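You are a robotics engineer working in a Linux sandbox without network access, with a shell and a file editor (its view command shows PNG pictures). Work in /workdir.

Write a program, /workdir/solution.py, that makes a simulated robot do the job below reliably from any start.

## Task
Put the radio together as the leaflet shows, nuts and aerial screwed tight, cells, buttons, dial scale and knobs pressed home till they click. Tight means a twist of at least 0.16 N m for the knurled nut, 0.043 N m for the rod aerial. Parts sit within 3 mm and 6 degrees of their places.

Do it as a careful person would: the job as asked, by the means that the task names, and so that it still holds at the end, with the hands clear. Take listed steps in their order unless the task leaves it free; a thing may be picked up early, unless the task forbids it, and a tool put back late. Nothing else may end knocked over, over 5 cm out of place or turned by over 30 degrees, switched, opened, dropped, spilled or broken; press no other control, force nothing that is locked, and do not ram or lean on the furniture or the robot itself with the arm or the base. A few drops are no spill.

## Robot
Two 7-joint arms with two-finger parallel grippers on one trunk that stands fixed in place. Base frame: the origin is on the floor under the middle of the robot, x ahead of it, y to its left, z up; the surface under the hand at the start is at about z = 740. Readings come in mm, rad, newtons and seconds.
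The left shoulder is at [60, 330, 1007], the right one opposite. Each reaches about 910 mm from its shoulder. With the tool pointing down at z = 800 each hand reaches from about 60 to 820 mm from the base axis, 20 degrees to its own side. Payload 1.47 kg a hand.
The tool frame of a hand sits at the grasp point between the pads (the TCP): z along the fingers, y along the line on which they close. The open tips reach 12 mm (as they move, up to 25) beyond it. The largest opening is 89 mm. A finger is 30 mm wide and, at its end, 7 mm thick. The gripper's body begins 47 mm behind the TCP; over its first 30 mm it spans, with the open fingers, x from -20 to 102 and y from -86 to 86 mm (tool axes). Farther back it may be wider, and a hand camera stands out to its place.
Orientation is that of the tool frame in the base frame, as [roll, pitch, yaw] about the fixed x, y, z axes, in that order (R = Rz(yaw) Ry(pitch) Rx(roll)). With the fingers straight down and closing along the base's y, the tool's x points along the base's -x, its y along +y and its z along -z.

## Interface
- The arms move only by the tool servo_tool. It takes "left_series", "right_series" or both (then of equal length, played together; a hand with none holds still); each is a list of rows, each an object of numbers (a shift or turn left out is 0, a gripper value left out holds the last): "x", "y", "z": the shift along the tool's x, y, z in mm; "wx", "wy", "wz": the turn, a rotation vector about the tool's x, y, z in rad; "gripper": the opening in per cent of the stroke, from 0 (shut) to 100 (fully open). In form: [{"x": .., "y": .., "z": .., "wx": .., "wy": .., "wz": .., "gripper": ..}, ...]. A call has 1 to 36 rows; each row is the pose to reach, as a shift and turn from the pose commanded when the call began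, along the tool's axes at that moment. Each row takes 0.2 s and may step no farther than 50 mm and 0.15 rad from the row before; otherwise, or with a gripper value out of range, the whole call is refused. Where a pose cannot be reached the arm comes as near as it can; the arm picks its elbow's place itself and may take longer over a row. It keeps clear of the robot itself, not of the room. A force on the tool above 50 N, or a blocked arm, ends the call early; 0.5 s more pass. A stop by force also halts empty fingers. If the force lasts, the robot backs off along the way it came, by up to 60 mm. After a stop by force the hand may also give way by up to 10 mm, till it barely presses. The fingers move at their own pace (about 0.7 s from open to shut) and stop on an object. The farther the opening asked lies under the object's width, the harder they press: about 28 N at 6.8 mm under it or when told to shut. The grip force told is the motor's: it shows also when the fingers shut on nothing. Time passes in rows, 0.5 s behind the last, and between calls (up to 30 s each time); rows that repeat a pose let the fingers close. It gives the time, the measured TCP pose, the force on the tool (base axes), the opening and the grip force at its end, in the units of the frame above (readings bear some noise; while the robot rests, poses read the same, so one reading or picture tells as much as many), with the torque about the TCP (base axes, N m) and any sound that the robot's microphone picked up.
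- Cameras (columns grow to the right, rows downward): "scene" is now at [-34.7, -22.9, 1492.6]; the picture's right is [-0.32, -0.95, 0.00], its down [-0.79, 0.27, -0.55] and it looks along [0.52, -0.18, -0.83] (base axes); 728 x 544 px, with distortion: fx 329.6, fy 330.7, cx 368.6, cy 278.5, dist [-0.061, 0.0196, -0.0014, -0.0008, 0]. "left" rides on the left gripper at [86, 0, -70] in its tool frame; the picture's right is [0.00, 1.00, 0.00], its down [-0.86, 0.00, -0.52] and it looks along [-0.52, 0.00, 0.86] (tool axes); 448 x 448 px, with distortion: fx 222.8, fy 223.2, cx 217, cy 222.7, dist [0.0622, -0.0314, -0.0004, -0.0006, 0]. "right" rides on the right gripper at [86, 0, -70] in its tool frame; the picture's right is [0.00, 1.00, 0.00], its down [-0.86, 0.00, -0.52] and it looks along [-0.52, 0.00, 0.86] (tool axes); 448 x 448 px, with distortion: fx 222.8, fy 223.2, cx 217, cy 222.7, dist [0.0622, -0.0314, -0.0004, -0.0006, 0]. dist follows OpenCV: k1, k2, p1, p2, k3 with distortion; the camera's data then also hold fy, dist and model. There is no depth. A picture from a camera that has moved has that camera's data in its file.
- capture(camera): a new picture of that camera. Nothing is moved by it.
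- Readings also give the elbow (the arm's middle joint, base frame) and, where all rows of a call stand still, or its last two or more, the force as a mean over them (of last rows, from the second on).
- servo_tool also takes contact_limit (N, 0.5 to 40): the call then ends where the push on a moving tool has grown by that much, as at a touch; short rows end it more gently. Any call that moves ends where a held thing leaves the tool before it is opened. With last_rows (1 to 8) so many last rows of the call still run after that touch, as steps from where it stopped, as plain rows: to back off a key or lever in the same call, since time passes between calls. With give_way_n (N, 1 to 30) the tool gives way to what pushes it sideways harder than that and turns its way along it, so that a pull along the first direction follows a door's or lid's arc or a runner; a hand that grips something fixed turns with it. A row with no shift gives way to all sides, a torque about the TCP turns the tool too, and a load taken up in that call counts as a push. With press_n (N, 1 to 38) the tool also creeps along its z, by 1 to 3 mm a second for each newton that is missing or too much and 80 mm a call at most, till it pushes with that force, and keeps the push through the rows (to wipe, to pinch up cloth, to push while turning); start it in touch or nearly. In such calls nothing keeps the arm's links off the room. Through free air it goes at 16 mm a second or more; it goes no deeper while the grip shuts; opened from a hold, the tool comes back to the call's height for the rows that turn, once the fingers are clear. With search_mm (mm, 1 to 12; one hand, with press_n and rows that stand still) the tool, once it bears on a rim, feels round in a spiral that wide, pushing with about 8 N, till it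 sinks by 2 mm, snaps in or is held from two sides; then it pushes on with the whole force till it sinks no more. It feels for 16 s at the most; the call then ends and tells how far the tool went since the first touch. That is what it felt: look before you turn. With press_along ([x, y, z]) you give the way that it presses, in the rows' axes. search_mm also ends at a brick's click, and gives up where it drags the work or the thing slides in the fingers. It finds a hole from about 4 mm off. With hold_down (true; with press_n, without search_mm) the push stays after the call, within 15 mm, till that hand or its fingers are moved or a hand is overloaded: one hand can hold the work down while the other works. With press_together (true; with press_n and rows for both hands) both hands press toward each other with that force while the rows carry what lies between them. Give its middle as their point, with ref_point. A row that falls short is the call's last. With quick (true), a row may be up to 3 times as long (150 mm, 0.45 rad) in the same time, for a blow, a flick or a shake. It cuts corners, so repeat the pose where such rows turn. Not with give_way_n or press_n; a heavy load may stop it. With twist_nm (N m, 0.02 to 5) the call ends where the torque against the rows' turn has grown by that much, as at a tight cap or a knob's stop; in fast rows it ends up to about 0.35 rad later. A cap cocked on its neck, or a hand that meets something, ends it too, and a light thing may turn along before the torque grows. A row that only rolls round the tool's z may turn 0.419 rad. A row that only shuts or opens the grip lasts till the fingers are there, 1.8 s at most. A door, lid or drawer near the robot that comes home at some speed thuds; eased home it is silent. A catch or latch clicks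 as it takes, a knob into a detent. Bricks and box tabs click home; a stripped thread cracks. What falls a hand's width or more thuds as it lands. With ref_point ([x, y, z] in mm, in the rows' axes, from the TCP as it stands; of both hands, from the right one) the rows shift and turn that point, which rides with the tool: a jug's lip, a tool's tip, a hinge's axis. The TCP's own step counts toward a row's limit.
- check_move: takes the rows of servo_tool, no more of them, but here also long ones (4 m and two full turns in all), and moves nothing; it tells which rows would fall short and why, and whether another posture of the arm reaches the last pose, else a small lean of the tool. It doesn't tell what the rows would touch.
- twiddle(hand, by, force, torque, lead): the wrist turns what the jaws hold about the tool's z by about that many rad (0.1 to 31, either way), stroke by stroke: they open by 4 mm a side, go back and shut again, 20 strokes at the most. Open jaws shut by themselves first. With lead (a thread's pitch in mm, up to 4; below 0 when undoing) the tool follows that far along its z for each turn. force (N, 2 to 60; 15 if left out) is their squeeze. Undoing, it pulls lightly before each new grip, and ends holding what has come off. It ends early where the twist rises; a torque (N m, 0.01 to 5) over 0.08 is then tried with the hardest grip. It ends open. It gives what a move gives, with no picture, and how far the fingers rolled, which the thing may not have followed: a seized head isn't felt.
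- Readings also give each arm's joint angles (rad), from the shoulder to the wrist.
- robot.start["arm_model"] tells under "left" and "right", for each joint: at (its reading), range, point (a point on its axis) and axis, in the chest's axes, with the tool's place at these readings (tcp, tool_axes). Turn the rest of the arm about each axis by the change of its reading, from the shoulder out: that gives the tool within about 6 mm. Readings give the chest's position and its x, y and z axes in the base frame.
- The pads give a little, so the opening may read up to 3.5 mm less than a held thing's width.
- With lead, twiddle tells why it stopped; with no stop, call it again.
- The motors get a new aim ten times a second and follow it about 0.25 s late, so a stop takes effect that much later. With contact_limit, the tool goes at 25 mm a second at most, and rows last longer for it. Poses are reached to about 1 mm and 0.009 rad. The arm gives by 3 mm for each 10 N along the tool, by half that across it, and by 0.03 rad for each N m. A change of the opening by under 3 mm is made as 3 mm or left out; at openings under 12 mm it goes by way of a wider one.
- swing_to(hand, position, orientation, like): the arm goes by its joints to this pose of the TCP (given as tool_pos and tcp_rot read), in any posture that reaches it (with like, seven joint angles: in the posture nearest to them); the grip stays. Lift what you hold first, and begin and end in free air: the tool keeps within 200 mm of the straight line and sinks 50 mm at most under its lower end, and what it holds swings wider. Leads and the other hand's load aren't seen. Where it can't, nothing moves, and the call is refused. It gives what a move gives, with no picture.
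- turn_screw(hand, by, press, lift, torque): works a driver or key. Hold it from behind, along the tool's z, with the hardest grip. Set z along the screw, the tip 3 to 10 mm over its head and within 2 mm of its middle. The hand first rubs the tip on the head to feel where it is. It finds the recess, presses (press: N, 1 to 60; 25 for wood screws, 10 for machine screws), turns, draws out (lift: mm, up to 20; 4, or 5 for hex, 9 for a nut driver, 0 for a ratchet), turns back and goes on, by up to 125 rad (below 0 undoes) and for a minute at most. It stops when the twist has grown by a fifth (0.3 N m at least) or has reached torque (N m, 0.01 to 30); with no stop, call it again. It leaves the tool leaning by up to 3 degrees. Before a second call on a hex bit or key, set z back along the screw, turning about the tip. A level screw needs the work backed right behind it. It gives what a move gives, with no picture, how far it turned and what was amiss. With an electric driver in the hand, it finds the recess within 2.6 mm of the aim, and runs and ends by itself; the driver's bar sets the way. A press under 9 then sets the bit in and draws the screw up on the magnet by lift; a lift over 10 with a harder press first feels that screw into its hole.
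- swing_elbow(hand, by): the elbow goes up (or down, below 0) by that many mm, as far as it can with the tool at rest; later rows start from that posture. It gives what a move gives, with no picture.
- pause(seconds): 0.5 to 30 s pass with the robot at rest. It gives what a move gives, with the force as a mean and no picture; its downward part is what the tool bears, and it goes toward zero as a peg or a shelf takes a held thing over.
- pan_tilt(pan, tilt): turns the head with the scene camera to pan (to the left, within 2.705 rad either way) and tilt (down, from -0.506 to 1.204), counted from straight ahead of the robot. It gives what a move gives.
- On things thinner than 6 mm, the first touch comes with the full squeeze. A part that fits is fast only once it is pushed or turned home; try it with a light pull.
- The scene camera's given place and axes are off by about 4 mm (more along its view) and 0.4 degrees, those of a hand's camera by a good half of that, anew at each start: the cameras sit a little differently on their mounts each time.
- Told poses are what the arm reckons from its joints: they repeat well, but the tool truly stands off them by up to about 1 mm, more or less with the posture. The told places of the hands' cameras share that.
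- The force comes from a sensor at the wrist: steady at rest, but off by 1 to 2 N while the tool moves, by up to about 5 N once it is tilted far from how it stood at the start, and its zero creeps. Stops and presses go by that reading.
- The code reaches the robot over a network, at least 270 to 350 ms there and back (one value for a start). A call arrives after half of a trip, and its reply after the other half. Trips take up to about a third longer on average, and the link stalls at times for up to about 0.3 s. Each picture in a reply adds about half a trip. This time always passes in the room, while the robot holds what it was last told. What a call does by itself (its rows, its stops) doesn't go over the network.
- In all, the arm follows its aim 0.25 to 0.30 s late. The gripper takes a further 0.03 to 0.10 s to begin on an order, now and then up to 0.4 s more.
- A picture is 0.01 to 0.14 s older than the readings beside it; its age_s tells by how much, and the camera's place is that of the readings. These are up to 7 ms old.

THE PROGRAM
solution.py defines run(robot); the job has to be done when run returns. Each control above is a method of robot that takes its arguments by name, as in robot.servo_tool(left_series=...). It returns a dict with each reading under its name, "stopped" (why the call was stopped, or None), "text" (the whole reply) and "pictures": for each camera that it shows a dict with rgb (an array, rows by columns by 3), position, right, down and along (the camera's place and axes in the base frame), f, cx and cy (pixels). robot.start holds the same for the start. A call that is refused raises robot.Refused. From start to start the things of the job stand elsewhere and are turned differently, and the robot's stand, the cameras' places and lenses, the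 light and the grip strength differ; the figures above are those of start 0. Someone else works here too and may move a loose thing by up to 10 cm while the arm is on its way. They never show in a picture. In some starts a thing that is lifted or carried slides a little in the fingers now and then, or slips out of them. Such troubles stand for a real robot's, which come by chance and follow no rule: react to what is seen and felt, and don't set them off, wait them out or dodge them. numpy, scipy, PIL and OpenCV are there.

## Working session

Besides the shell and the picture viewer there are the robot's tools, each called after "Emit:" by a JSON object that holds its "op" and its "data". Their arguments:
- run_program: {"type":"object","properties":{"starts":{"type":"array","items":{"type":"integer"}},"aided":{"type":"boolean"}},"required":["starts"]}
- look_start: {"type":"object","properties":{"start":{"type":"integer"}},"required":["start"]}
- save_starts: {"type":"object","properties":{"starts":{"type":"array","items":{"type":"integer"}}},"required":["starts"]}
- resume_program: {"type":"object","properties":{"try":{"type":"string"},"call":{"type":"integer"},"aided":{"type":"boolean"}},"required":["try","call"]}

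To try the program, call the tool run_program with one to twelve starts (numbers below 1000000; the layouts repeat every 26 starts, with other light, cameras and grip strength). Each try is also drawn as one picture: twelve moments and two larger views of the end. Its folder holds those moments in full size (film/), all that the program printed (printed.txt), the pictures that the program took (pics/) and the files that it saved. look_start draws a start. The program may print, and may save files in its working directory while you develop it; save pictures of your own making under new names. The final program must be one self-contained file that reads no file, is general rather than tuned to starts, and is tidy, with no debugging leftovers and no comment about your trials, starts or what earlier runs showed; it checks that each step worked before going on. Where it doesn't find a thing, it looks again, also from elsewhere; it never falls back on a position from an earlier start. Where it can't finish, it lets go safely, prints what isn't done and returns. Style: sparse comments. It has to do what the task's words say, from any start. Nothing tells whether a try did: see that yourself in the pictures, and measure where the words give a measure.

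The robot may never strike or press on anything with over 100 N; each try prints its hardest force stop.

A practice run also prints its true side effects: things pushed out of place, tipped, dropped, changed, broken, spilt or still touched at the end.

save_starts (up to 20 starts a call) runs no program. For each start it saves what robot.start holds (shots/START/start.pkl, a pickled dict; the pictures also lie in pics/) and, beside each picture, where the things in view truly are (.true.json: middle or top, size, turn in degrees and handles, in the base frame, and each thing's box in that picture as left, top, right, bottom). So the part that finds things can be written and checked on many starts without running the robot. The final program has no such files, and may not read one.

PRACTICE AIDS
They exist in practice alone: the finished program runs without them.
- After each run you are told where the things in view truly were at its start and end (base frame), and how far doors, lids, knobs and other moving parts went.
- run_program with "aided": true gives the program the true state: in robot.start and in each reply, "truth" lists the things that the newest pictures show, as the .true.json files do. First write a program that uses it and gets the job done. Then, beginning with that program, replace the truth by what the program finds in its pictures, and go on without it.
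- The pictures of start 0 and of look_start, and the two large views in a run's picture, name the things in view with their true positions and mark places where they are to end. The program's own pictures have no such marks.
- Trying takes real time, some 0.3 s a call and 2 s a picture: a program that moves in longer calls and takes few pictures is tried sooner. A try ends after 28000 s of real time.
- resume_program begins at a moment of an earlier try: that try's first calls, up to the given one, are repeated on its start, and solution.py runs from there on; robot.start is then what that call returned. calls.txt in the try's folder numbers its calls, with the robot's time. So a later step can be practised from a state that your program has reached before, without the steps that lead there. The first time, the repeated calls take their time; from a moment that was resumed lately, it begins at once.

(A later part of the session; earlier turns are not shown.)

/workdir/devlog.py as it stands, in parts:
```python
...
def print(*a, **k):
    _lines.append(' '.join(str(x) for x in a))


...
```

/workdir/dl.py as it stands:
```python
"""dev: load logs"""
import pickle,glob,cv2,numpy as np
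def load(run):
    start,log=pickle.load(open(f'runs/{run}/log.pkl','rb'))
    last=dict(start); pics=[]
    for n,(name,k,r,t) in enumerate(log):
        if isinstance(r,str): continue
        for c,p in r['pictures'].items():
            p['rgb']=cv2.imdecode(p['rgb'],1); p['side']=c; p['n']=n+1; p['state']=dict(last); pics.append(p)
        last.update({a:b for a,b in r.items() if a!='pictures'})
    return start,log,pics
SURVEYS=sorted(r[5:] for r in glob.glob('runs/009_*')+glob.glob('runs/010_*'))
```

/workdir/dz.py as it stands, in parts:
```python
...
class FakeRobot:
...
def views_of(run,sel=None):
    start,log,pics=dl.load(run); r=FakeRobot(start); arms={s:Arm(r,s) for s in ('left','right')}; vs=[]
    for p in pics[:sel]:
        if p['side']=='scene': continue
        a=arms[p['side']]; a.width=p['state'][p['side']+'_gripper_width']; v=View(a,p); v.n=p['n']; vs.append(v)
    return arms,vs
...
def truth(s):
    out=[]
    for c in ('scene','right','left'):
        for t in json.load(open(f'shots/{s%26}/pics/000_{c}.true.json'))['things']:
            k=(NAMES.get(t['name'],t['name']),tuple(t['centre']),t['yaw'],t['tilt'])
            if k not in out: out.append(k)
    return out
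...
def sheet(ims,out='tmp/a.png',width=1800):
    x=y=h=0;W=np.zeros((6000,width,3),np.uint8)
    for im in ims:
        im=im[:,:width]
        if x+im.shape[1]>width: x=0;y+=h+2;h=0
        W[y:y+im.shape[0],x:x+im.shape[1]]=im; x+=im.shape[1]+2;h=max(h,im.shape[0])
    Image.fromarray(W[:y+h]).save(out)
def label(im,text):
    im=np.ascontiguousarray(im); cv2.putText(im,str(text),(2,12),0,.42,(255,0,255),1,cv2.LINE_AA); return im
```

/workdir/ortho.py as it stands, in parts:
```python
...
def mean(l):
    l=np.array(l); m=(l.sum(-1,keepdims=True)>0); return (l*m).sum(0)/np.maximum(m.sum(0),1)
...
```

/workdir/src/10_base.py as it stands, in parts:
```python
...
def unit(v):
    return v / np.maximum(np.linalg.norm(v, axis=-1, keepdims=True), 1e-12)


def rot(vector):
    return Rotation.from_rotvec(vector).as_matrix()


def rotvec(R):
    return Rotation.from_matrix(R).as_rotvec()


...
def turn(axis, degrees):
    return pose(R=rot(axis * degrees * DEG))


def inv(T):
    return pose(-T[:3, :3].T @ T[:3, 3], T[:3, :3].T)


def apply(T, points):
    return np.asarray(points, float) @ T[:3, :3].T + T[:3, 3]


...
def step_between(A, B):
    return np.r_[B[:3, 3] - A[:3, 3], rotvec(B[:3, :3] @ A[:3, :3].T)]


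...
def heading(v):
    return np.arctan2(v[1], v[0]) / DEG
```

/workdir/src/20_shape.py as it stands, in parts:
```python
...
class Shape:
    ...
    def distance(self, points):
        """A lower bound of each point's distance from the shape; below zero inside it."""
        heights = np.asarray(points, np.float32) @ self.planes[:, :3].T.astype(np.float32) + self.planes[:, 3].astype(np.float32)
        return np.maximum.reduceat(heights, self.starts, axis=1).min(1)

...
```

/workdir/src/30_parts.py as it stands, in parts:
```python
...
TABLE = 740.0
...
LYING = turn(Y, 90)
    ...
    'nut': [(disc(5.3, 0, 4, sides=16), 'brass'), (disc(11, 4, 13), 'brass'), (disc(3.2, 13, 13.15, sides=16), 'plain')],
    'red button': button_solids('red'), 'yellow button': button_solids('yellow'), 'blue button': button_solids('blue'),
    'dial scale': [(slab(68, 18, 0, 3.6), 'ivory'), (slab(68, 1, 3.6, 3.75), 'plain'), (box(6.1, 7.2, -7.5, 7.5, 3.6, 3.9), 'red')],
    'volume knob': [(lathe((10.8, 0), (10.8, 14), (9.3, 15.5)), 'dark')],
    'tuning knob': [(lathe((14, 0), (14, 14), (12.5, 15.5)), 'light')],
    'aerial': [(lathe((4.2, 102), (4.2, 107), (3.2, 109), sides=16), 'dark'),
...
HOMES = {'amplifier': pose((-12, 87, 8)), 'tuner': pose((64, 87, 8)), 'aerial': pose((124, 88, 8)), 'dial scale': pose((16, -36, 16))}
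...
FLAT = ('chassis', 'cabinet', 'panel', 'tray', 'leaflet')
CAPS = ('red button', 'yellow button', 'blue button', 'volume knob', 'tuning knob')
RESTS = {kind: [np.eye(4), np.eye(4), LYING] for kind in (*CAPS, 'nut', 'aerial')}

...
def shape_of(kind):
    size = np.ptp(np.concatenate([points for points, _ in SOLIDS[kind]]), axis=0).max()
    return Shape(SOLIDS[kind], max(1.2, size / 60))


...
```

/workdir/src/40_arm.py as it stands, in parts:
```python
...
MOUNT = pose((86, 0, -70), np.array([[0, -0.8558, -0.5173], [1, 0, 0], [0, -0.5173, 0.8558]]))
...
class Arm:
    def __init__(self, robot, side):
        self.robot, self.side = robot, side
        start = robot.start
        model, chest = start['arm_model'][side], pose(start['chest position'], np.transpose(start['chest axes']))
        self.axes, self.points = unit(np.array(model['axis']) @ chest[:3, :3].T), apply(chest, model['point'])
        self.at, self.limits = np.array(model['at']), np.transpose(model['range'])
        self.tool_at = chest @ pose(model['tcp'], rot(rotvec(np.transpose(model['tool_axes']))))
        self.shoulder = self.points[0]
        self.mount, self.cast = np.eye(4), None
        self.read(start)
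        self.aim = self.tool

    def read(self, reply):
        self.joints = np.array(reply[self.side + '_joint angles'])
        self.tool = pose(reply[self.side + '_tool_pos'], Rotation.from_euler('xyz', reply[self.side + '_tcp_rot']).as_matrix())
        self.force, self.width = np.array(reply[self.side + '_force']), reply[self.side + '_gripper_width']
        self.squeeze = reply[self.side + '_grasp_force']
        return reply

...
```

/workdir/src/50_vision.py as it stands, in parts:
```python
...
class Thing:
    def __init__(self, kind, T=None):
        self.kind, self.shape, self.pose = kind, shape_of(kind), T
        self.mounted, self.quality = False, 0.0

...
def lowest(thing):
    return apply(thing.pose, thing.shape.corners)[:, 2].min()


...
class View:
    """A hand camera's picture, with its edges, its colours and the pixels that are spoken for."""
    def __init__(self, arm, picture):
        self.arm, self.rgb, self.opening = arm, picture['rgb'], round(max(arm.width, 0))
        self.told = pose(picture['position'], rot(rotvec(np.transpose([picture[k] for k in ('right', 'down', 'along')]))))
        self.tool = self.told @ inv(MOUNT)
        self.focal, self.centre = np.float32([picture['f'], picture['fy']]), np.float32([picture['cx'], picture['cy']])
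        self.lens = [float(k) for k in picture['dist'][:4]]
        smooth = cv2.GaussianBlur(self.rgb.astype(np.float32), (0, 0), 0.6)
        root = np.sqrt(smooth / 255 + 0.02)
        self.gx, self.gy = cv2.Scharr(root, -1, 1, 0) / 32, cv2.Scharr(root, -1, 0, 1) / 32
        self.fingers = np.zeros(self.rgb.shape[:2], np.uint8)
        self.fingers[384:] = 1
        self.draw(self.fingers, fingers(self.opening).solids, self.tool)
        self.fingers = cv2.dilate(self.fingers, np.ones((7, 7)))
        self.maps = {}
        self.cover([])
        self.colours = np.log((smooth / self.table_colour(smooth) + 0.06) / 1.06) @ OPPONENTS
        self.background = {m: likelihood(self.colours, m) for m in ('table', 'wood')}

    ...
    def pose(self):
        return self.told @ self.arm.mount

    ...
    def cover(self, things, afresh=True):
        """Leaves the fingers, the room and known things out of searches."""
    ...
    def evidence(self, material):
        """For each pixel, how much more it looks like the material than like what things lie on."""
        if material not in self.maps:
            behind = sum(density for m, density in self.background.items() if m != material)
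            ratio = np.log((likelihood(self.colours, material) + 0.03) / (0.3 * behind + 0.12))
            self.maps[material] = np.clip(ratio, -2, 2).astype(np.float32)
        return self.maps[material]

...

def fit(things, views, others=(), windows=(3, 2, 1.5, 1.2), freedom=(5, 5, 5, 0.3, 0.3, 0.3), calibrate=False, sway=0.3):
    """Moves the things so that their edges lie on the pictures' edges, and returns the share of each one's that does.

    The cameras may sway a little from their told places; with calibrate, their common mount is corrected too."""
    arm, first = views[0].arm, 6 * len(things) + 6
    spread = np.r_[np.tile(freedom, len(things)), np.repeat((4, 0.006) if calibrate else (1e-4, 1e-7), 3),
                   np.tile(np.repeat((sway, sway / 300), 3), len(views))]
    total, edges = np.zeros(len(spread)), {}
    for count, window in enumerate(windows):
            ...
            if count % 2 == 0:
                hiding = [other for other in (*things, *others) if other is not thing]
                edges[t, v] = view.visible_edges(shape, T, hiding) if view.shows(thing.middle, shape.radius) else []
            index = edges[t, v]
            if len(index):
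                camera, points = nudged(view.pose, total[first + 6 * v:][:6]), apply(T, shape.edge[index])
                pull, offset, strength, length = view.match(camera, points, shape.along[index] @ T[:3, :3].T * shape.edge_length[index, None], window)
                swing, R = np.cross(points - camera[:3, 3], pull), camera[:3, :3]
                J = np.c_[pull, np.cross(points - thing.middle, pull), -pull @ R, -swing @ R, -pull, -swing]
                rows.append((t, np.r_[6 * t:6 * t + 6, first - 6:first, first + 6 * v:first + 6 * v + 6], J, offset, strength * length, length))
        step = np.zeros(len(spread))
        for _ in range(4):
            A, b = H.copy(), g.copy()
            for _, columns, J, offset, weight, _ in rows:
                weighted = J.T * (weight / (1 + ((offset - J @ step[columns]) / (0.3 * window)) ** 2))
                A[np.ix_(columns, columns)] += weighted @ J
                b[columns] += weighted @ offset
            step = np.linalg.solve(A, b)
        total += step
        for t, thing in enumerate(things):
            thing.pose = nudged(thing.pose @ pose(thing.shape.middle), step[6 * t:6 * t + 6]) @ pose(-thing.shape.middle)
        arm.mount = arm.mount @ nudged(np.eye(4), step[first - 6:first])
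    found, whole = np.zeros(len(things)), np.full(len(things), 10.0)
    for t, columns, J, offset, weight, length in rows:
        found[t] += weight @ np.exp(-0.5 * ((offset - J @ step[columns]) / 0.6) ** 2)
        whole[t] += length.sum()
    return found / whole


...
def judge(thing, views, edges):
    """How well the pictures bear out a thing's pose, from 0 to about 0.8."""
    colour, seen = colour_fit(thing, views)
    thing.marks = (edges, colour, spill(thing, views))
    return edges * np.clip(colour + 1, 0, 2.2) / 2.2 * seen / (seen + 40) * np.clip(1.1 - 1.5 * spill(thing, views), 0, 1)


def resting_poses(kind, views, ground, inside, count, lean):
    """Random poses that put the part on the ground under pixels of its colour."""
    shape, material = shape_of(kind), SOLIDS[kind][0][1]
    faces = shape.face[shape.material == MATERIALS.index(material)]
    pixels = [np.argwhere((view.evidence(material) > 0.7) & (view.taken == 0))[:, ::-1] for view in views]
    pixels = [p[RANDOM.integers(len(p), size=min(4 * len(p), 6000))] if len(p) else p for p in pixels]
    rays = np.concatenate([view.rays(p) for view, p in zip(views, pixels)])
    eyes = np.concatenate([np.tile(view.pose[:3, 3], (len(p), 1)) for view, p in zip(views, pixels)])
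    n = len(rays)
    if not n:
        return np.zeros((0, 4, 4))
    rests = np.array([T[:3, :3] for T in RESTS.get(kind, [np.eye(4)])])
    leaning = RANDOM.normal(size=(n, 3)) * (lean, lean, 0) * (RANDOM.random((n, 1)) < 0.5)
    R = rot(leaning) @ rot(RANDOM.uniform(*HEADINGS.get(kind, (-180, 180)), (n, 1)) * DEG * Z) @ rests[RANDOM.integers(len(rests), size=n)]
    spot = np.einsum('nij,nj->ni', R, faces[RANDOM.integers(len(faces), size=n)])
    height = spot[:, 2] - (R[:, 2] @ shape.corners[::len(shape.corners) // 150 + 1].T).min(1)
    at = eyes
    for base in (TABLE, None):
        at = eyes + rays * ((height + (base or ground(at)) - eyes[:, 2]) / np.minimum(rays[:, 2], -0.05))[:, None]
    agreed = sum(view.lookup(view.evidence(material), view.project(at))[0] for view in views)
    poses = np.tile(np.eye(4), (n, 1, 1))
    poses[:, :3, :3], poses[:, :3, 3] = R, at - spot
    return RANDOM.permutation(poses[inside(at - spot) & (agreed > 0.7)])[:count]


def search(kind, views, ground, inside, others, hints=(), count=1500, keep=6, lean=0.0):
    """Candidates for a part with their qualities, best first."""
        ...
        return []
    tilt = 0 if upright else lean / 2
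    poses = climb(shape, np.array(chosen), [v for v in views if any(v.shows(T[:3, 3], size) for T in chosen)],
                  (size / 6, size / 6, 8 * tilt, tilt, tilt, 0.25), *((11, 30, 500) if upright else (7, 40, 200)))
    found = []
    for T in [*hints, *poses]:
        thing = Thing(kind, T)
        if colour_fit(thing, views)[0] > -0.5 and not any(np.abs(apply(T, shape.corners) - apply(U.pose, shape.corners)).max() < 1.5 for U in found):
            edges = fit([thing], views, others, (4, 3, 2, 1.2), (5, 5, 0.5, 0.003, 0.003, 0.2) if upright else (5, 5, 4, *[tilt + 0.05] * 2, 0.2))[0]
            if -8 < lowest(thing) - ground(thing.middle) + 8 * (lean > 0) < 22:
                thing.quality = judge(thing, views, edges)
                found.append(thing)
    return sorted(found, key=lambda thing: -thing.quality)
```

```bash
cd /workdir && cat tab.py | head -30; python3 tab.py | cut -c1-260 | head -60; ls runs/00[4-8]_start0/pics | head -120 | tr '\n' ' '
```

```text
import json,collections
T=collections.defaultdict(list)
for s in range(26):
    seen=[]
    for c in ('scene','right','left'):
        for t in json.load(open(f'shots/{s}/pics/000_{c}.true.json'))['things']:
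            k=(t['name'],tuple(t['centre']))
            if k in seen: continue
            seen.append(k); T[t['name']].append((s,t))
for n,l in T.items():
    print(n,l[0][1]['size'],len(l), set(k for s,t in l for k in t))
    print('   ',' | '.join(f"{s}: {t['centre'][0]:.0f},{t['centre'][1]:.0f},{t['centre'][2]:.0f} y{t['yaw']:.0f} t{t['tilt']}" for s,t in l))
radio chassis [178.0, 92.0, 113.0] 26 {'box', 'centre', 'foot_top_z', 'yaw', 'size', 'tilt', 'name'}
    0: 556,-286,796 y-90 t0 | 1: 440,-455,796 y-162 t0 | 2: 501,-410,796 y-136 t0 | 3: 529,-406,796 y-86 t0 | 4: 552,-323,796 y-77 t0 | 5: 419,-288,796 y-67 t0 | 6: 537,-304,796 y-84 t0 | 7: 443,-304,796 y95 t0 | 8: 366,-276,796 y145 t0 | 9: 439,-345,796 y-112
transformer [24.0, 13.0, 22.0] 26 {'box', 'centre', 'foot_top_z', 'yaw', 'size', 'tilt', 'name'}
    0: 701,112,755 y-24 t24 | 1: 705,-51,751 y3 t0 | 2: 425,-288,751 y-162 t0 | 3: 701,-393,751 y-133 t0 | 4: 627,58,759 y24 t0 | 5: 732,83,751 y26 t0 | 6: 765,36,751 y123 t0 | 7: 620,-26,759 y87 t0 | 8: 427,193,751 y-157 t0 | 9: 584,50,759 y137 t0 | 10: 407,-
square speaker [58.0, 21.0, 58.0] 26 {'box', 'centre', 'foot_top_z', 'yaw', 'size', 'tilt', 'name'}
    0: 278,-59,750 y-140 t90 | 1: 755,3,750 y37 t90 | 2: 738,25,750 y171 t90 | 3: 551,13,758 y-154 t90 | 4: 568,41,761 y81 t90 | 5: 360,96,750 y-112 t90 | 6: 591,-129,761 y-171 t85 | 7: 757,74,750 y-121 t90 | 8: 672,169,750 y-15 t90 | 9: 689,198,750 y-172 t90 
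amplifier board [44.0, 10.0, 70.0] 26 {'box', 'centre', 'foot_top_z', 'yaw', 'size', 'tilt', 'name'}
    0: 654,-13,783 y-90 t3 | 1: 654,-113,783 y-90 t3 | 2: 654,-63,783 y-90 t3 | 3: 654,-113,783 y-90 t3 | 4: 654,-13,783 y-90 t3 | 5: 654,-13,783 y-90 t3 | 6: 654,-13,783 y-90 t3 | 7: 654,-13,783 y-90 t3 | 8: 654,-13,783 y-90 t3 | 9: 654,-13,783 y-90 t3 | 10: 
tuner board [56.0, 10.0, 60.0] 26 {'box', 'centre', 'foot_top_z', 'yaw', 'size', 'tilt', 'name'}
    0: 655,-89,778 y-90 t2 | 1: 655,-189,778 y-90 t2 | 2: 655,-139,778 y-90 t2 | 3: 655,-189,778 y-90 t2 | 4: 655,-89,778 y-90 t2 | 5: 655,-89,778 y-90 t2 | 6: 655,-89,778 y-90 t2 | 7: 655,-89,778 y-90 t2 | 8: 655,-89,778 y-90 t2 | 9: 655,-89,778 y-90 t2 | 10:
ferrite rod [100.0, 13.0, 13.0] 26 {'box', 'centre', 'foot_top_z', 'yaw', 'size', 'tilt', 'name'}
    0: 534,65,754 y-90 t0 | 1: 739,-244,746 y-79 t22 | 2: 590,-97,754 y123 t0 | 3: 798,-28,746 y81 t0 | 4: 505,214,746 y106 t0 | 5: 804,28,746 y-160 t0 | 6: 411,-3,749 y30 t5 | 7: 534,65,754 y-90 t0 | 8: 479,41,755 y17 t1 | 9: 518,98,754 y-98 t0 | 10: 413,-187
radio cabinet [178.0, 92.0, 88.0] 26 {'box', 'centre', 'foot_top_z', 'yaw', 'size', 'tilt', 'name'}
    0: 683,-544,784 y-123 t0 | 1: 657,-698,784 y-41 t0 | 2: 764,-614,784 y-153 t0 | 3: 703,-673,784 y-103 t0 | 4: 632,-569,784 y-9 t0 | 5: 703,-617,784 y100 t0 | 6: 722,-603,784 y86 t0 | 7: 698,-600,784 y120 t0 | 8: 630,-578,784 y12 t0 | 9: 606,-547,784 y-82 t
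control panel [178.0, 92.0, 21.0] 26 {'box', 'centre', 'foot_top_z', 'yaw', 'size', 'tilt', 'name'}
    0: 489,-553,750 y86 t0 | 1: 382,-668,750 y-138 t0 | 2: 515,-677,750 y-174 t0 | 3: 386,-711,750 y10 t0 | 4: 338,-487,750 y80 t0 | 5: 431,-552,750 y-156 t0 | 6: 466,-537,750 y15 t0 | 7: 464,-510,750 y-49 t0 | 8: 426,-573,750 y118 t0 | 9: 427,-601,750 y89 t0 
carrying handle [172.0, 16.0, 37.0] 26 {'box', 'centre', 'foot_top_z', 'yaw', 'size', 'tilt', 'name'}
    0: 645,-295,758 y-90 t0 | 1: 654,-407,758 y-94 t0 | 2: 647,-429,758 y-97 t0 | 3: 645,-467,758 y-78 t0 | 4: 359,-329,758 y12 t0 | 5: 645,-295,758 y-90 t0 | 6: 664,-340,758 y73 t0 | 7: 658,-284,758 y-143 t0 | 8: 487,-419,758 y-19 t0 | 9: 625,-221,758 y8 t0 |
radio cell [49.0, 25.0, 25.0] 78 {'box', 'centre', 'foot_top_z', 'yaw', 'size', 'tilt', 'name'}
    0: 759,71,753 y39 t0 | 0: 374,96,753 y59 t0 | 0: 620,113,761 y-40 t0 | 1: 335,-75,753 y-140 t0 | 1: 606,-231,761 y173 t0 | 1: 593,103,753 y-7 t0 | 2: 572,57,761 y12 t0 | 2: 537,142,753 y-81 t0 | 2: 704,108,753 y-43 t0 | 3: 752,-46,753 y101 t0 | 3: 316,10,7
knurled nut [22.0, 22.0, 13.0] 52 {'box', 'centre', 'foot_top_z', 'yaw', 'size', 'tilt', 'name'}
    0: 711,-270,746 y161 t0 | 0: 405,-104,746 y156 t0 | 1: 704,-118,746 y39 t0 | 1: 476,52,746 y94 t0 | 2: 713,-351,746 y-113 t0 | 2: 329,-208,746 y90 t0 | 3: 478,-95,754 y171 t0 | 3: 404,-195,746 y49 t0 | 4: 818,-60,746 y-162 t0 | 4: 772,-93,746 y133 t0 | 5: 
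red band button [16.0, 16.0, 13.0] 25 {'box', 'centre', 'foot_top_z', 'yaw', 'size', 'tilt', 'name'}
    0: 602,-67,754 y-171 t0 | 1: 330,-8,746 y137 t0 | 2: 602,-186,754 y52 t0 | 3: 381,-22,746 y-15 t0 | 4: 575,-120,754 y-179 t0 | 5: 460,113,754 y-85 t0 | 6: 658,185,746 y-40 t0 | 7: 488,-48,754 y-56 t0 | 8: 561,168,746 y-105 t0 | 9: 551,-98,754 y164 t0 | 10:
yellow band button [16.0, 16.0, 13.0] 25 {'box', 'centre', 'foot_top_z', 'yaw', 'size', 'tilt', 'name'}
    0: 708,-129,746 y-19 t0 | 1: 515,-11,754 y-126 t0 | 2: 691,-239,746 y46 t0 | 3: 405,37,746 y-32 t0 | 4: 285,46,746 y-171 t0 | 5: 538,-344,746 y-47 t0 | 6: 481,-128,754 y13 t0 | 7: 439,38,748 y-91 t90 | 8: 660,-208,746 y10 t0 | 9: 700,-173,746 y129 t0 | 10:
blue band button [16.0, 16.0, 13.0] 2 {'box', 'centre', 'foot_top_z', 'yaw', 'size', 'tilt', 'name'}
    18: 703,-241,746 y143 t0 | 20: 784,35,746 y34 t0
runs/004_start0/pics: 000_left.json 000_left.png 000_right.json 000_right.png 000_scene.json 000_scene.png 002_scene.json 002_scene.png 005_right.json 005_right.png 008_right.json 008_right.png 010_right.json 010_right.png  runs/005_start0/pics: 000_left.json 000_left.png 000_right.json 000_right.png 000_scene.json 000_scene.png 005_right.json 005_right.png 007_right.json 007_right.png 009_right.json 009_right.png 012_right.json 012_right.png 014_right.json 014_right.png 016_right.json 016_right.png 019_right.json 019_right.png 021_right.json 021_right.png 023_right.json 023_right.png 026_right.json 026_right.png 028_right.json 028_right.png 030_right.json 030_right.png 033_right.json 033_right.png 035_right.json 035_right.png 037_right.json 037_right.png 040_right.json 040_right.png 042_right.json 042_right.png 044_right.json 044_right.png  runs/006_start0/pics: 000_left.json 000_left.png 000_right.json 000_right.png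 000_scene.json 000_scene.png 004_scene.json 004_scene.png 006_left.json 006_left.png 011_right.json 011_right.png 017_right.json 017_right.png 023_right.json 023_right.png 029_right.json 029_right.png 035_right.json 035_right.png 041_right.json 041_right.png 047_right.json 047_right.png 053_right.json 053_right.png 059_right.json 059_right.png 065_right.json 065_right.png 071_right.json 071_right.png 077_right.json 077_right.png 083_right.json 083_right.png 089_right.json 089_right.png 095_right.json 095_right.png 101_right.json 101_right.png 107_right.json 107_right.png 113_right.json 113_right.png 118_right.json 118_right.png 124_right.json 124_right.png 130_right.json 130_right.png 136_right.json 136_right.png 141_right.json 141_right.png 147_right.json 147_right.png 153_right.json 
```

```bash
cd /workdir && cat > t7.py <<'E'
from dz import *
arms,vs=views_of('010_start0')
sheet([label(v.rgb[:400].copy(),v.n) for v in vs],width=1800)
E
python3 t7.py
```

```text
(no output)
```

View /workdir/tmp/a.png

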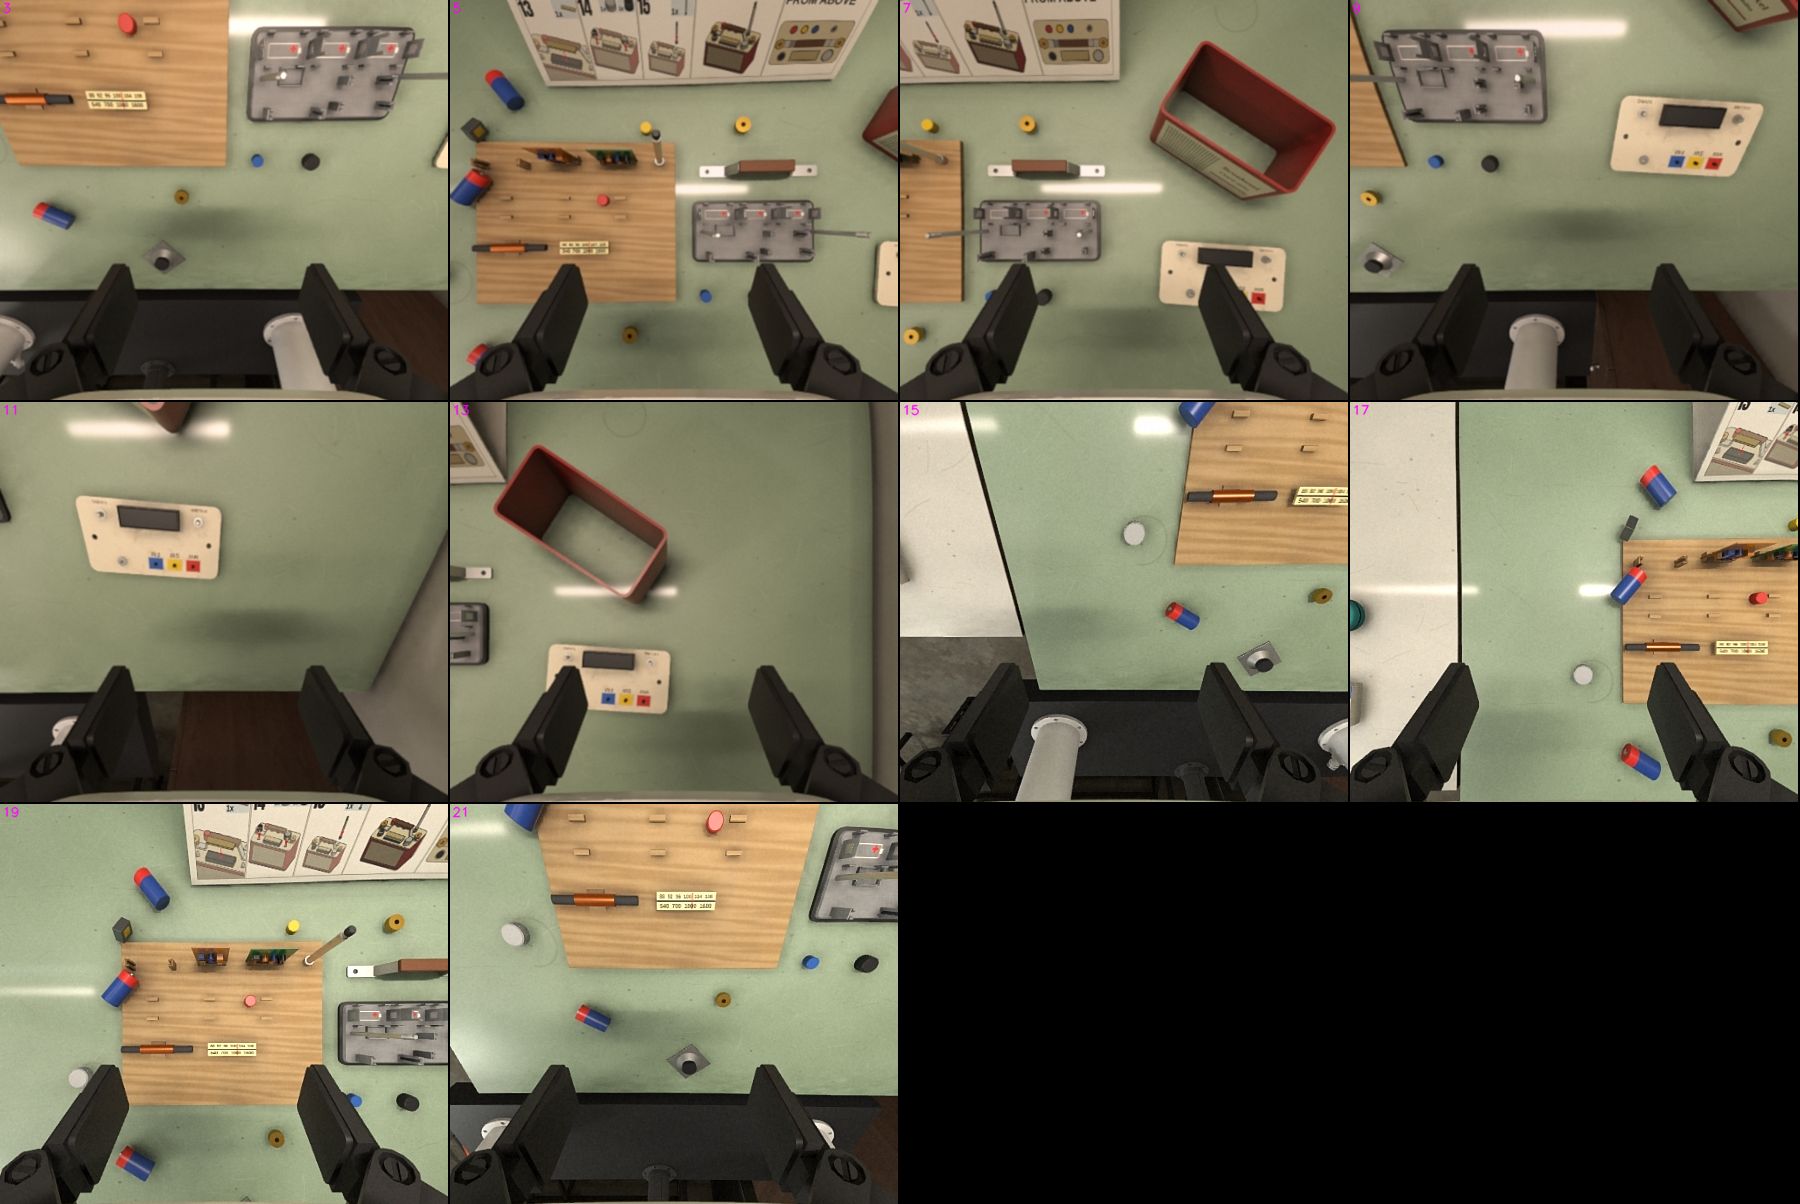

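```bash
cd /workdir && cat > t8.py <<'E'
from dz import *
start,log,pics=dl.load('010_start0')
print(log[1][2]['text']); print({k:v for k,v in log[1][2].items() if k not in('text',)}.keys())
print(log[2][2]['text']); print({k:v for k,v in pics[0].items() if k not in('rgb','state')})
for run in dl.SURVEYS[:6]:
    start,log,pics=dl.load(run); s=int(run.split('start')[1])
    st=pickle.load(open(f'shots/{s}/start.pkl','rb')); r=FakeRobot(st)
    for side in('left','right'):
        a=Arm(r,side); v=View(a,st['pictures'][side]); M=inv(a.tool)@v.told
        out=[step_between(MOUNT,M)*[1,1,1,1e3,1e3,1e3]]
        for p in pics:
            if p['side']==side:
                a.read(p['state']); v=View(a,p); out.append(step_between(MOUNT,inv(a.tool)@v.told)*[1,1,1,1e3,1e3,1e3])
        out=np.array(out); print(run,side,out[0],out[1:].mean(0),out[1:].std(0))
E
python3 t8.py
```

```text
clock: 7.6
left_tool_pos: [299.7, 430.1, 1079.7]
left_tcp_rot: [3.138, 0.0, 0.349]
left_force: [-0.4, 0.0, 0.1]
left_wrist_torque: [0.0, -0.06, -0.01]
left_gripper_width: 88.8
left_grasp_force: 0.1
left_joint angles: [-0.382, -0.747, -0.01, 2.342, -0.005, 1.545, -0.04]
left_elbow: [-89.0, 270.9, 1257.9]
right_tool_pos: [460.1, -160.0, 989.5]
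right_tcp_rot: [-3.14, 0.004, 0.0]
right_force: [0.0, 0.4, -0.4]
right_wrist_torque: [-0.06, 0.01, 0.01]
right_gripper_width: 88.8
right_grasp_force: 0.1
right_joint angles: [0.471, -0.127, -0.068, 2.115, -0.007, 1.157, 0.408]
right_elbow: [75.0, -326.8, 1304.1]
chest position: [-0.0, 0.0, 1007.2]
chest axes: [[1.0, 0.0, 0.0], [0.0, 1.0, 0.0], [0.0, 0.0, 1.0]]
head pan, tilt: [-0.328, 0.988]
dict_keys(['stopped', 'clock', 'left_tool_pos', 'left_tcp_rot', 'left_force', 'left_wrist_torque', 'left_gripper_width', 'left_grasp_force', 'left_joint angles', 'left_elbow', 'right_tool_pos', 'right_tcp_rot', 'right_force', 'right_wrist_torque', 'right_gripper_width', 'right_grasp_force', 'right_joint angles', 'right_elbow', 'chest position', 'chest axes', 'head pan, tilt', 'pictures'])
taken
{'position': array([ 545.4, -159.7, 1060. ]), 'right': array([ 0., -1., -0.]), 'down': array([-0.85, -0.  ,  0.52]), 'along': array([-0.52, -0.  , -0.85]), 'f': 222.8, 'cx': 217.0, 'cy': 222.7, 'fy': 223.2, 'dist': array([ 0.06, -0.03, -0.  , -0.  ,  0.  ]), 'model': 'radial', 'age_s': 0.026, 'side': 'right', 'n': 3}
009_start1 left [-0.9   0.14 -0.7  -0.82 -0.14 -0.49] [-0.83 -0.03 -0.97 -1.99  0.39 -0.26] [0.32 0.26 0.36 3.93 2.01 1.01]
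009_start1 right [-0.7  -0.01 -0.8   0.42 -0.    0.66] [-0.49 -0.15 -0.45  0.1  -1.05  0.79] [0.13 0.24 0.23 1.31 2.04 0.74]
009_start17 left [-0.9  -0.19 -1.   -0.8   0.94  0.04] [-0.78 -0.14 -0.96  0.34  0.07 -1.91] [0.3  0.15 0.37 2.58 1.42 1.17]
009_start17 right [-0.8  -0.02 -0.4   0.93  0.81 -0.45] [-0.5  -0.02 -0.59 -0.12 -0.94 -0.22] [0.25 0.17 0.18 1.08 1.49 0.96]
009_start19 left [-0.4   0.17 -1.5   0.92  0.72  1.64] [-0.85  0.17 -0.88  0.3  -1.84  0.93] [0.19 0.24 0.27 1.94 2.68 1.01]
009_start19 right [-0.74 -0.18 -0.67 -0.61  2.22  1.15] [-0.69 -0.37 -0.51 -1.12 -1.31  0.33] [0.14 0.33 0.19 0.71 0.63 0.75]
009_start7 left [-0.8   0.09 -1.    0.59  1.39  0.54] [-0.78  0.15 -1.06 -0.2  -0.99 -0.13] [0.21 0.13 0.05 1.08 0.31 0.45]
009_start7 right [-0.5  -0.21 -0.8   0.38  0.72 -0.01] [-0.79 -0.21 -0.71 -0.25 -0.56  0.19] [0.13 0.32 0.24 1.21 0.92 0.88]
010_start0 left [-0.9   0.15 -1.1   0.52  0.14 -0.62] [-0.8   0.07 -0.94 -1.51 -0.03 -0.84] [0.27 0.15 0.11 1.77 1.12 0.71]
010_start0 right [-0.7   0.01 -0.4  -0.32 -0.45 -0.44] [-0.52 -0.33 -0.72 -0.91  0.2  -0.61] [0.24 0.3  0.11 0.65 0.83 0.45]
010_start10 left [-0.87  0.21 -1.09 -0.5  -0.34  0.05] [-0.68  0.13 -1.26 -1.25  0.38  0.03] [0.26 0.47 0.46 0.74 0.78 0.5 ]
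010_start10 right [-0.82 -0.41 -0.46  0.63 -0.72  0.49] [-0.61 -0.18 -0.6  -1.14 -0.07 -0.17] [0.17 0.23 0.3  0.96 0.46 0.4 ]
```

```bash
cd /workdir && python3 - <<'E'
import re
def sub(f,a,b,n=1):
    s=open(f).read(); assert s.count(a)>=1,(f,a); open(f,'w').write(s.replace(a,b) if n==0 else s.replace(a,b,n))
sub('src/40_arm.py',"self.mount, self.cast = np.eye(4), None","self.mount, self.cast, self.eyes = np.eye(4), None, []")
sub('src/50_vision.py',"        self.tool = self.told @ inv(MOUNT)\n","        arm.eyes.append(apply(inv(arm.tool), picture['position']))\n        self.tool = self.told @ inv(pose(np.mean(arm.eyes, 0), MOUNT[:3, :3]))\n")
sub('src/50_vision.py',"calibrate=False, sway=0.3):","calibrate=False, sway=0.3, axes=np.eye(3)):")
sub('src/50_vision.py',"J = np.c_[pull, np.cross(points - thing.middle, pull), -pull","J = np.c_[pull @ axes, np.cross(points - thing.middle, pull) @ axes, -pull")
sub('src/50_vision.py',"step[6 * t:6 * t + 6]) @ pose(-thing.shape.middle)","(step[6 * t:6 * t + 6].reshape(2, 3) @ axes.T).ravel()) @ pose(-thing.shape.middle)")
sub('src/50_vision.py','''    def __init__(self, kind, T=None):
        self.kind, self.shape, self.pose = kind, shape_of(kind), T''','''    def __init__(self, kind, T=None, shape=None):
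        self.kind, self.shape, self.pose = kind, shape or shape_of(kind), T''')
sub('dz.py',"a.width=p['state'][p['side']+'_gripper_width'];","a.read(p['state']);")
E
cat > src/60_world.py <<'E'
# ---------------------------------------------------------------- what lies where

LARGE = ['tray', 'leaflet', 'cabinet', 'panel', 'chassis', 'handle']
SMALL = ['cell', 'cell', 'cell', 'rod', 'speaker', 'amplifier', 'tuner', 'dial scale', 'nut', 'nut',
         'red button', 'blue button', 'yellow button', 'tuning knob', 'volume knob', 'transformer', 'aerial']
GOOD = 0.35


def around(point, radius):
    return lambda points: np.linalg.norm((points - point)[..., :2], axis=-1) < radius


def unspun(thing):
    """A round part's pose, spun about its axis so that its y axis is level."""
    R = thing.pose[:3, :3]
    if thing.kind in ROLLERS or thing.kind in ROUND:
        axis = R[:, 0 if thing.kind in ROLLERS else 2]
        y = unit(np.cross(Z, axis) + 1e-6 * R[:, 1])
        R = np.c_[axis, y, np.cross(axis, y)] if thing.kind in ROLLERS else np.c_[np.cross(y, axis), y, axis]
    return pose(thing.pose[:3, 3], rot(rotvec(R)))


class World:
    def __init__(self):
        self.things = [Thing(kind) for kind in LARGE + SMALL]

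    def first(self, kind):
        return next(thing for thing in self.things if thing.kind == kind)

    def besides(self, *these):
        return [thing for thing in self.things if thing not in these and thing.pose is not None]

    def ground(self, points):
        tray = self.first('tray')
        if tray.pose is None:
            return TABLE
        return TABLE + 8 * (np.abs(apply(inv(tray.pose), points)[..., :2]) < tray.shape.high[:2]).all(-1)

    def find(self, thing, views, inside=on_table, least=GOOD / 2):
        """Searches the free pixels for a thing, and moves it to the best find if that is good enough."""
        hints, others, tray = [], self.besides(thing), self.first('tray')
        if thing.pose is not None:
            hints.append(thing.pose)
        if tray.pose is not None and thing.kind in HOMES and inside((tray.pose @ HOMES[thing.kind])[:3, 3]):
            hints.append(tray.pose @ HOMES[thing.kind])
        found = search(thing.kind, views, self.ground, inside, others, hints)
        if not found or found[0].quality < GOOD + 0.1:
            found += search(thing.kind, views, self.ground, inside, others, count=4000, keep=10, lean=0.5)
        best = max(found, key=lambda find: find.quality, default=Thing(thing.kind))
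        if thing.kind in TWO_WAY and found:
            best = max((best, settle(Thing(thing.kind, best.pose @ turn(Z, 180)), views, others)), key=lambda find: find.quality)
        if best.quality >= least:
            thing.pose, thing.quality = unspun(best), best.quality
        return best.quality >= least

    def discover(self, things, views):
        """Finds things in turn; each good find is kept out of the later searches."""
        for thing in things:
            if not self.find(thing, views):
                thing.pose, thing.quality = None, 0
            elif thing.quality > GOOD or thing.kind in LARGE:
                for view in views:
                    view.cover([thing], afresh=False)

    def clearance(self, points, things, limit=30.0):
        """How far points stay from the table, the walls and things, up to the limit."""
        low, high = points.min(0), points.max(0)
        least = min(limit, low[2] - TABLE, low[1] + 930, 1000 - high[0])
        for thing in things:
            shape, middle = thing.shape, thing.middle
            if np.linalg.norm(middle - np.clip(middle, low, high)) < shape.radius + least:
                local = apply(inv(thing.pose), points)
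                local = local[(np.abs(local - shape.middle) < shape.high - shape.middle + max(least, 0)).all(1)]
                if len(local):
                    least = min(least, shape.distance(local[::len(local) // 4000 + 1]).min())
        return least


E
python3 - <<'E'
def sub(f,a,b,n=1):
    s=open(f).read(); assert s.count(a)>=1,(f,a); open(f,'w').write(s.replace(a,b) if n==0 else s.replace(a,b,n))
sub('/workdir/src/30_parts.py',"RESTS = {kind: [np.eye(4), np.eye(4), LYING] for kind in (*CAPS, 'nut', 'aerial')}",
"ROUND, ROLLERS, TWO_WAY = (*CAPS, 'nut', 'aerial'), ('cell', 'rod'), ('chassis', 'cabinet', 'dial scale')\nRESTS = {kind: [np.eye(4), np.eye(4), LYING] for kind in ROUND}")
sub('/workdir/src/50_vision.py','''            edges = fit([thing], views, others, (4, 3, 2, 1.2), (5, 5, 0.5, 0.003, 0.003, 0.2) if upright else (5, 5, 4, *[tilt + 0.05] * 2, 0.2))[0]
            if -8 < lowest(thing) - ground(thing.middle) + 8 * (lean > 0) < 22:
                thing.quality = judge(thing, views, edges)
                found.append(thing)''','''            settle(thing, views, others, tilt)
            if -8 < lowest(thing) - ground(thing.middle) + 8 * (lean > 0) < 22:
                found.append(thing)''')
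sub('/workdir/src/50_vision.py','''def resting_poses(''','''def settle(thing, views, others, tilt=0.0):
    freedom = (5, 5, 0.5, 0.003, 0.003, 0.2) if thing.kind in FLAT else (5, 5, 4, tilt + 0.05, tilt + 0.05, 0.2)
    thing.quality = judge(thing, views, fit([thing], views, others, (4, 3, 2, 1.2), freedom)[0])
    return thing


def resting_poses(''')
E
cat > t6.py <<'E'
from dz import *
ims=[]
for run in ([dl.SURVEYS[int(a)] for a in sys.argv[1:]] or dl.SURVEYS):
    s=int(run.split('start')[1]); arms,vs=views_of(run); tr=truth(s); t0=time.time(); out=[]; w=World()
    w.discover(w.things[:6],vs)
    for side in arms.values(): fit(w.things[1:6],[v for v in vs if v.arm is side],(),(4,3,2,1.5,1.2),(3,3,.3,.002,.002,.03),True)
    for v in vs: v.cover(w.besides())
    w.discover(w.things[6:],vs)
    for th in w.things:
        if th.pose is None: out.append(th.kind+' NONE'); continue
        e=min([np.linalg.norm(th.middle-k[1]) for k in tr if k[0]==th.kind]+[1e9]); yaw=''
        if th.kind in('chassis','panel','cabinet'): 
            d=(heading(th.pose[:3,0])-[k[2] for k in tr if k[0]==th.kind][0]+180)%360-180
            if abs(d)>3: yaw=f' YAW{d:.0f}'
        if th.quality<.42 and th.kind!='leaflet' or 10<e<1e8 or yaw: out.append(f"{th.kind} {th.quality:.2f} "+(f'e{e:.0f}' if e<1e8 else str(th.middle.round()))+yaw)
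    print(run,round(time.time()-t0),' | '.join(out),flush=True)
    pickle.dump(([(t.kind,t.pose) for t in w.things],{k:a.mount for k,a in arms.items()}),open(f'tmp/world_{s}.pkl','wb'))
E
OMP_NUM_THREADS=1 python3 t6.py 0 1 2 3 4 5 > tmp/o1 2>&1 & OMP_NUM_THREADS=1 python3 t6.py 6 7 8 9 10 11 > tmp/o2 2>&1; wait; cat tmp/o1 tmp/o2
```

```text
009_start1 16 amplifier 0.50 e11 | tuning knob NONE | transformer NONE
009_start17 17 tuner 0.57 e10 | volume knob 0.40 [ 361. -194.  745.]
009_start19 17 speaker 0.36 e9
009_start7 15 
010_start0 17 tuner 0.52 e11
010_start10 19 tray NONE | tuner 0.41 e4 | aerial 0.20 [ 842. -403.  746.]
010_start16 19 tray 0.40 [619. -77. 761.] | tuning knob NONE
010_start18 16 
010_start21 16 
010_start25 17 
010_start6 16 
010_start9 14 cabinet 0.72 e1 YAW180
```

```bash
cd /workdir && cat > t7.py <<'E'
from dz import *
for run in ('010_start10','010_start16','009_start1'):
    arms,vs=views_of(run); w=World()
    for k in range(3):
        f=search('tray',vs,w.ground,on_table,[])
        print(run,[(round(t.quality,2),np.round(t.marks,2).tolist(),t.pose[:3,3].round().tolist(),round(heading(t.pose[:3,0]))) for t in f[:3]])
arms,vs=views_of('010_start10')
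sheet([label(v.rgb[:400:2,::2].copy(),v.n) for v in vs]+[np.repeat((v.evidence('wood')[:400:2,::2,None]*60+128).astype(np.uint8),3,2) for v in vs],width=1150)
E
python3 t7.py
```

```text
010_start10 [(np.float64(0.18), [0.2, 1.8, 0.16], [566.0, -27.0, 740.0], -93), (np.float64(0.17), [0.2, 1.79, 0.16], [566.0, -27.0, 739.0], -93), (np.float64(0.1), [0.15, 1.78, 0.28], [569.0, -28.0, 739.0], -98)]
010_start10 [(np.float64(0.17), [0.2, 1.81, 0.18], [565.0, -30.0, 740.0], -94), (np.float64(0.14), [0.19, 1.8, 0.25], [571.0, -28.0, 739.0], -95), (np.float64(0.07), [0.11, 1.62, 0.35], [569.0, -30.0, 740.0], -77)]
010_start10 [(np.float64(0.17), [0.2, 1.81, 0.18], [566.0, -30.0, 740.0], -94), (np.float64(0.12), [0.16, 1.82, 0.22], [569.0, -27.0, 739.0], -95), (np.float64(0.12), [0.16, 1.82, 0.26], [570.0, -28.0, 739.0], -96)]
010_start16 [(np.float64(0.63), [0.63, 1.79, 0.02], [620.0, -76.0, 742.0], -90), (np.float64(0.3), [0.3, 1.77, 0.07], [618.0, -78.0, 741.0], -91), (np.float64(0.13), [0.15, 1.58, 0.16], [610.0, -79.0, 740.0], -96)]
010_start16 [(np.float64(0.62), [0.62, 1.79, 0.02], [619.0, -76.0, 742.0], -90), (np.float64(0.38), [0.38, 1.78, 0.06], [618.0, -78.0, 741.0], -91), (np.float64(0.07), [0.17, 0.3, 0.26], [986.0, -389.0, 740.0], -81)]
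010_start16 [(np.float64(0.63), [0.63, 1.78, 0.02], [620.0, -76.0, 742.0], -90), (np.float64(0.46), [0.46, 1.79, 0.05], [618.0, -77.0, 741.0], -90), (np.float64(0.19), [0.22, 1.66, 0.15], [615.0, -76.0, 740.0], -86)]
009_start1 [(np.float64(0.6), [0.6, 1.84, 0.07], [571.0, -126.0, 740.0], -90), (np.float64(0.59), [0.59, 1.84, 0.07], [571.0, -126.0, 740.0], -90), (np.float64(0.57), [0.57, 1.85, 0.05], [571.0, -129.0, 741.0], -90)]
009_start1 [(np.float64(0.63), [0.63, 1.85, 0.07], [571.0, -127.0, 740.0], -90), (np.float64(0.59), [0.59, 1.85, 0.04], [571.0, -129.0, 741.0], -90), (np.float64(0.06), [0.11, 1.62, 0.4], [571.0, -151.0, 740.0], -96)]
009_start1 [(np.float64(0.6), [0.6, 1.85, 0.07], [571.0, -126.0, 740.0], -90), (np.float64(0.6), [0.6, 1.84, 0.05], [571.0, -127.0, 740.0], -90), (np.float64(0.58), [0.58, 1.85, 0.05], [571.0, -129.0, 741.0], -90)]
```

View /workdir/tmp/a.png

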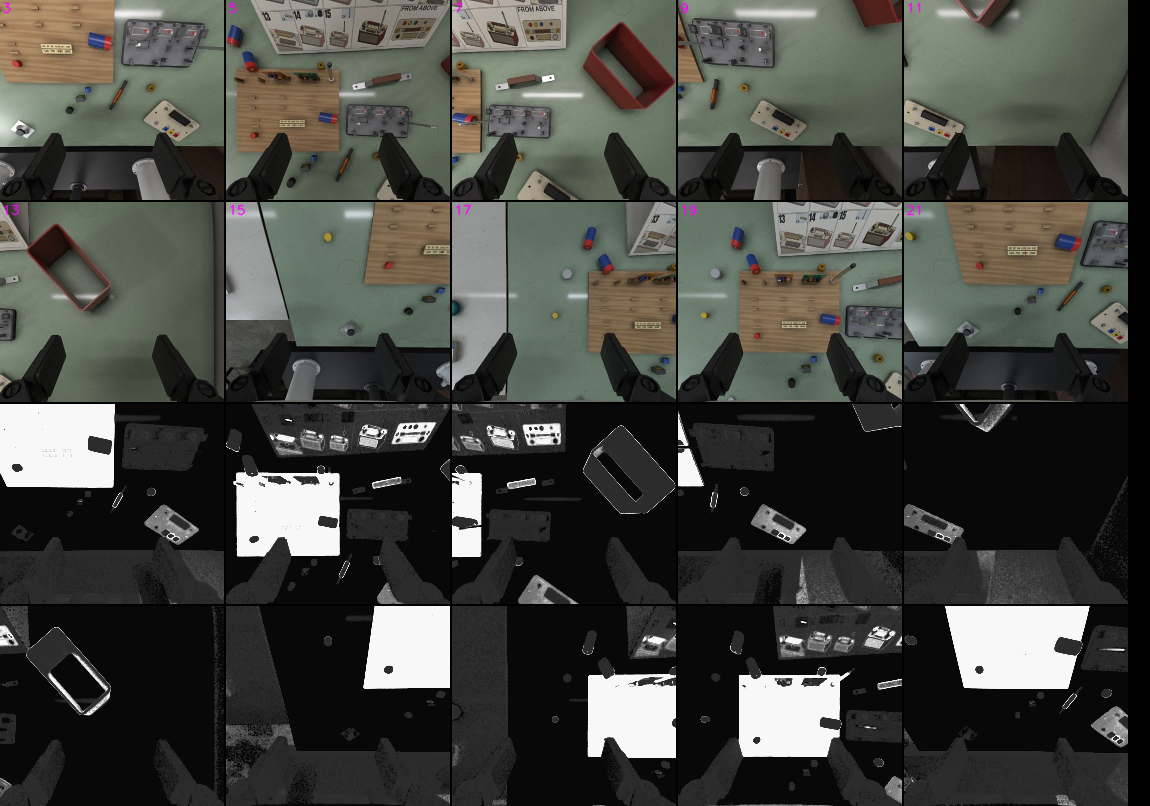

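```bash
cd /workdir && python3 - <<'E'
def sub(f,a,b,n=1):
    s=open(f).read(); assert s.count(a)>=1,(f,a); open(f,'w').write(s.replace(a,b) if n==0 else s.replace(a,b,n))
sub('/workdir/src/50_vision.py','''    thing.quality = judge(thing, views, fit([thing], views, others, (4, 3, 2, 1.2), freedom)[0])''','''    windows = (10, 8, 6, 5, 4, 3, 2, 1.2) if thing.kind == 'tray' else (6, 5, 4, 3, 2, 1.2) if thing.shape.radius > 35 else (4, 3, 2, 1.2)
    thing.quality = judge(thing, views, fit([thing], views, others, windows, freedom)[0])''')
E
OMP_NUM_THREADS=1 python3 t6.py 0 1 2 3 4 5 > tmp/o1 2>&1 & OMP_NUM_THREADS=1 python3 t6.py 6 7 8 9 10 11 > tmp/o2 2>&1; wait; cat tmp/o1 tmp/o2
```

```text
009_start1 17 amplifier 0.50 e11 | red button 0.42 e2 | tuning knob NONE | transformer NONE
009_start17 19 tuner 0.57 e10 | volume knob 0.38 [401. -63. 749.] | transformer 0.27 e602
009_start19 18 speaker 0.42 e11
009_start7 17 
010_start0 20 tuner 0.53 e10
010_start10 19 
010_start16 18 tuning knob NONE
010_start18 17 
010_start21 17 
010_start25 20 
010_start6 18 
010_start9 19 cabinet 0.72 e2 YAW180 | volume knob 0.24 [583.  52. 765.]
```

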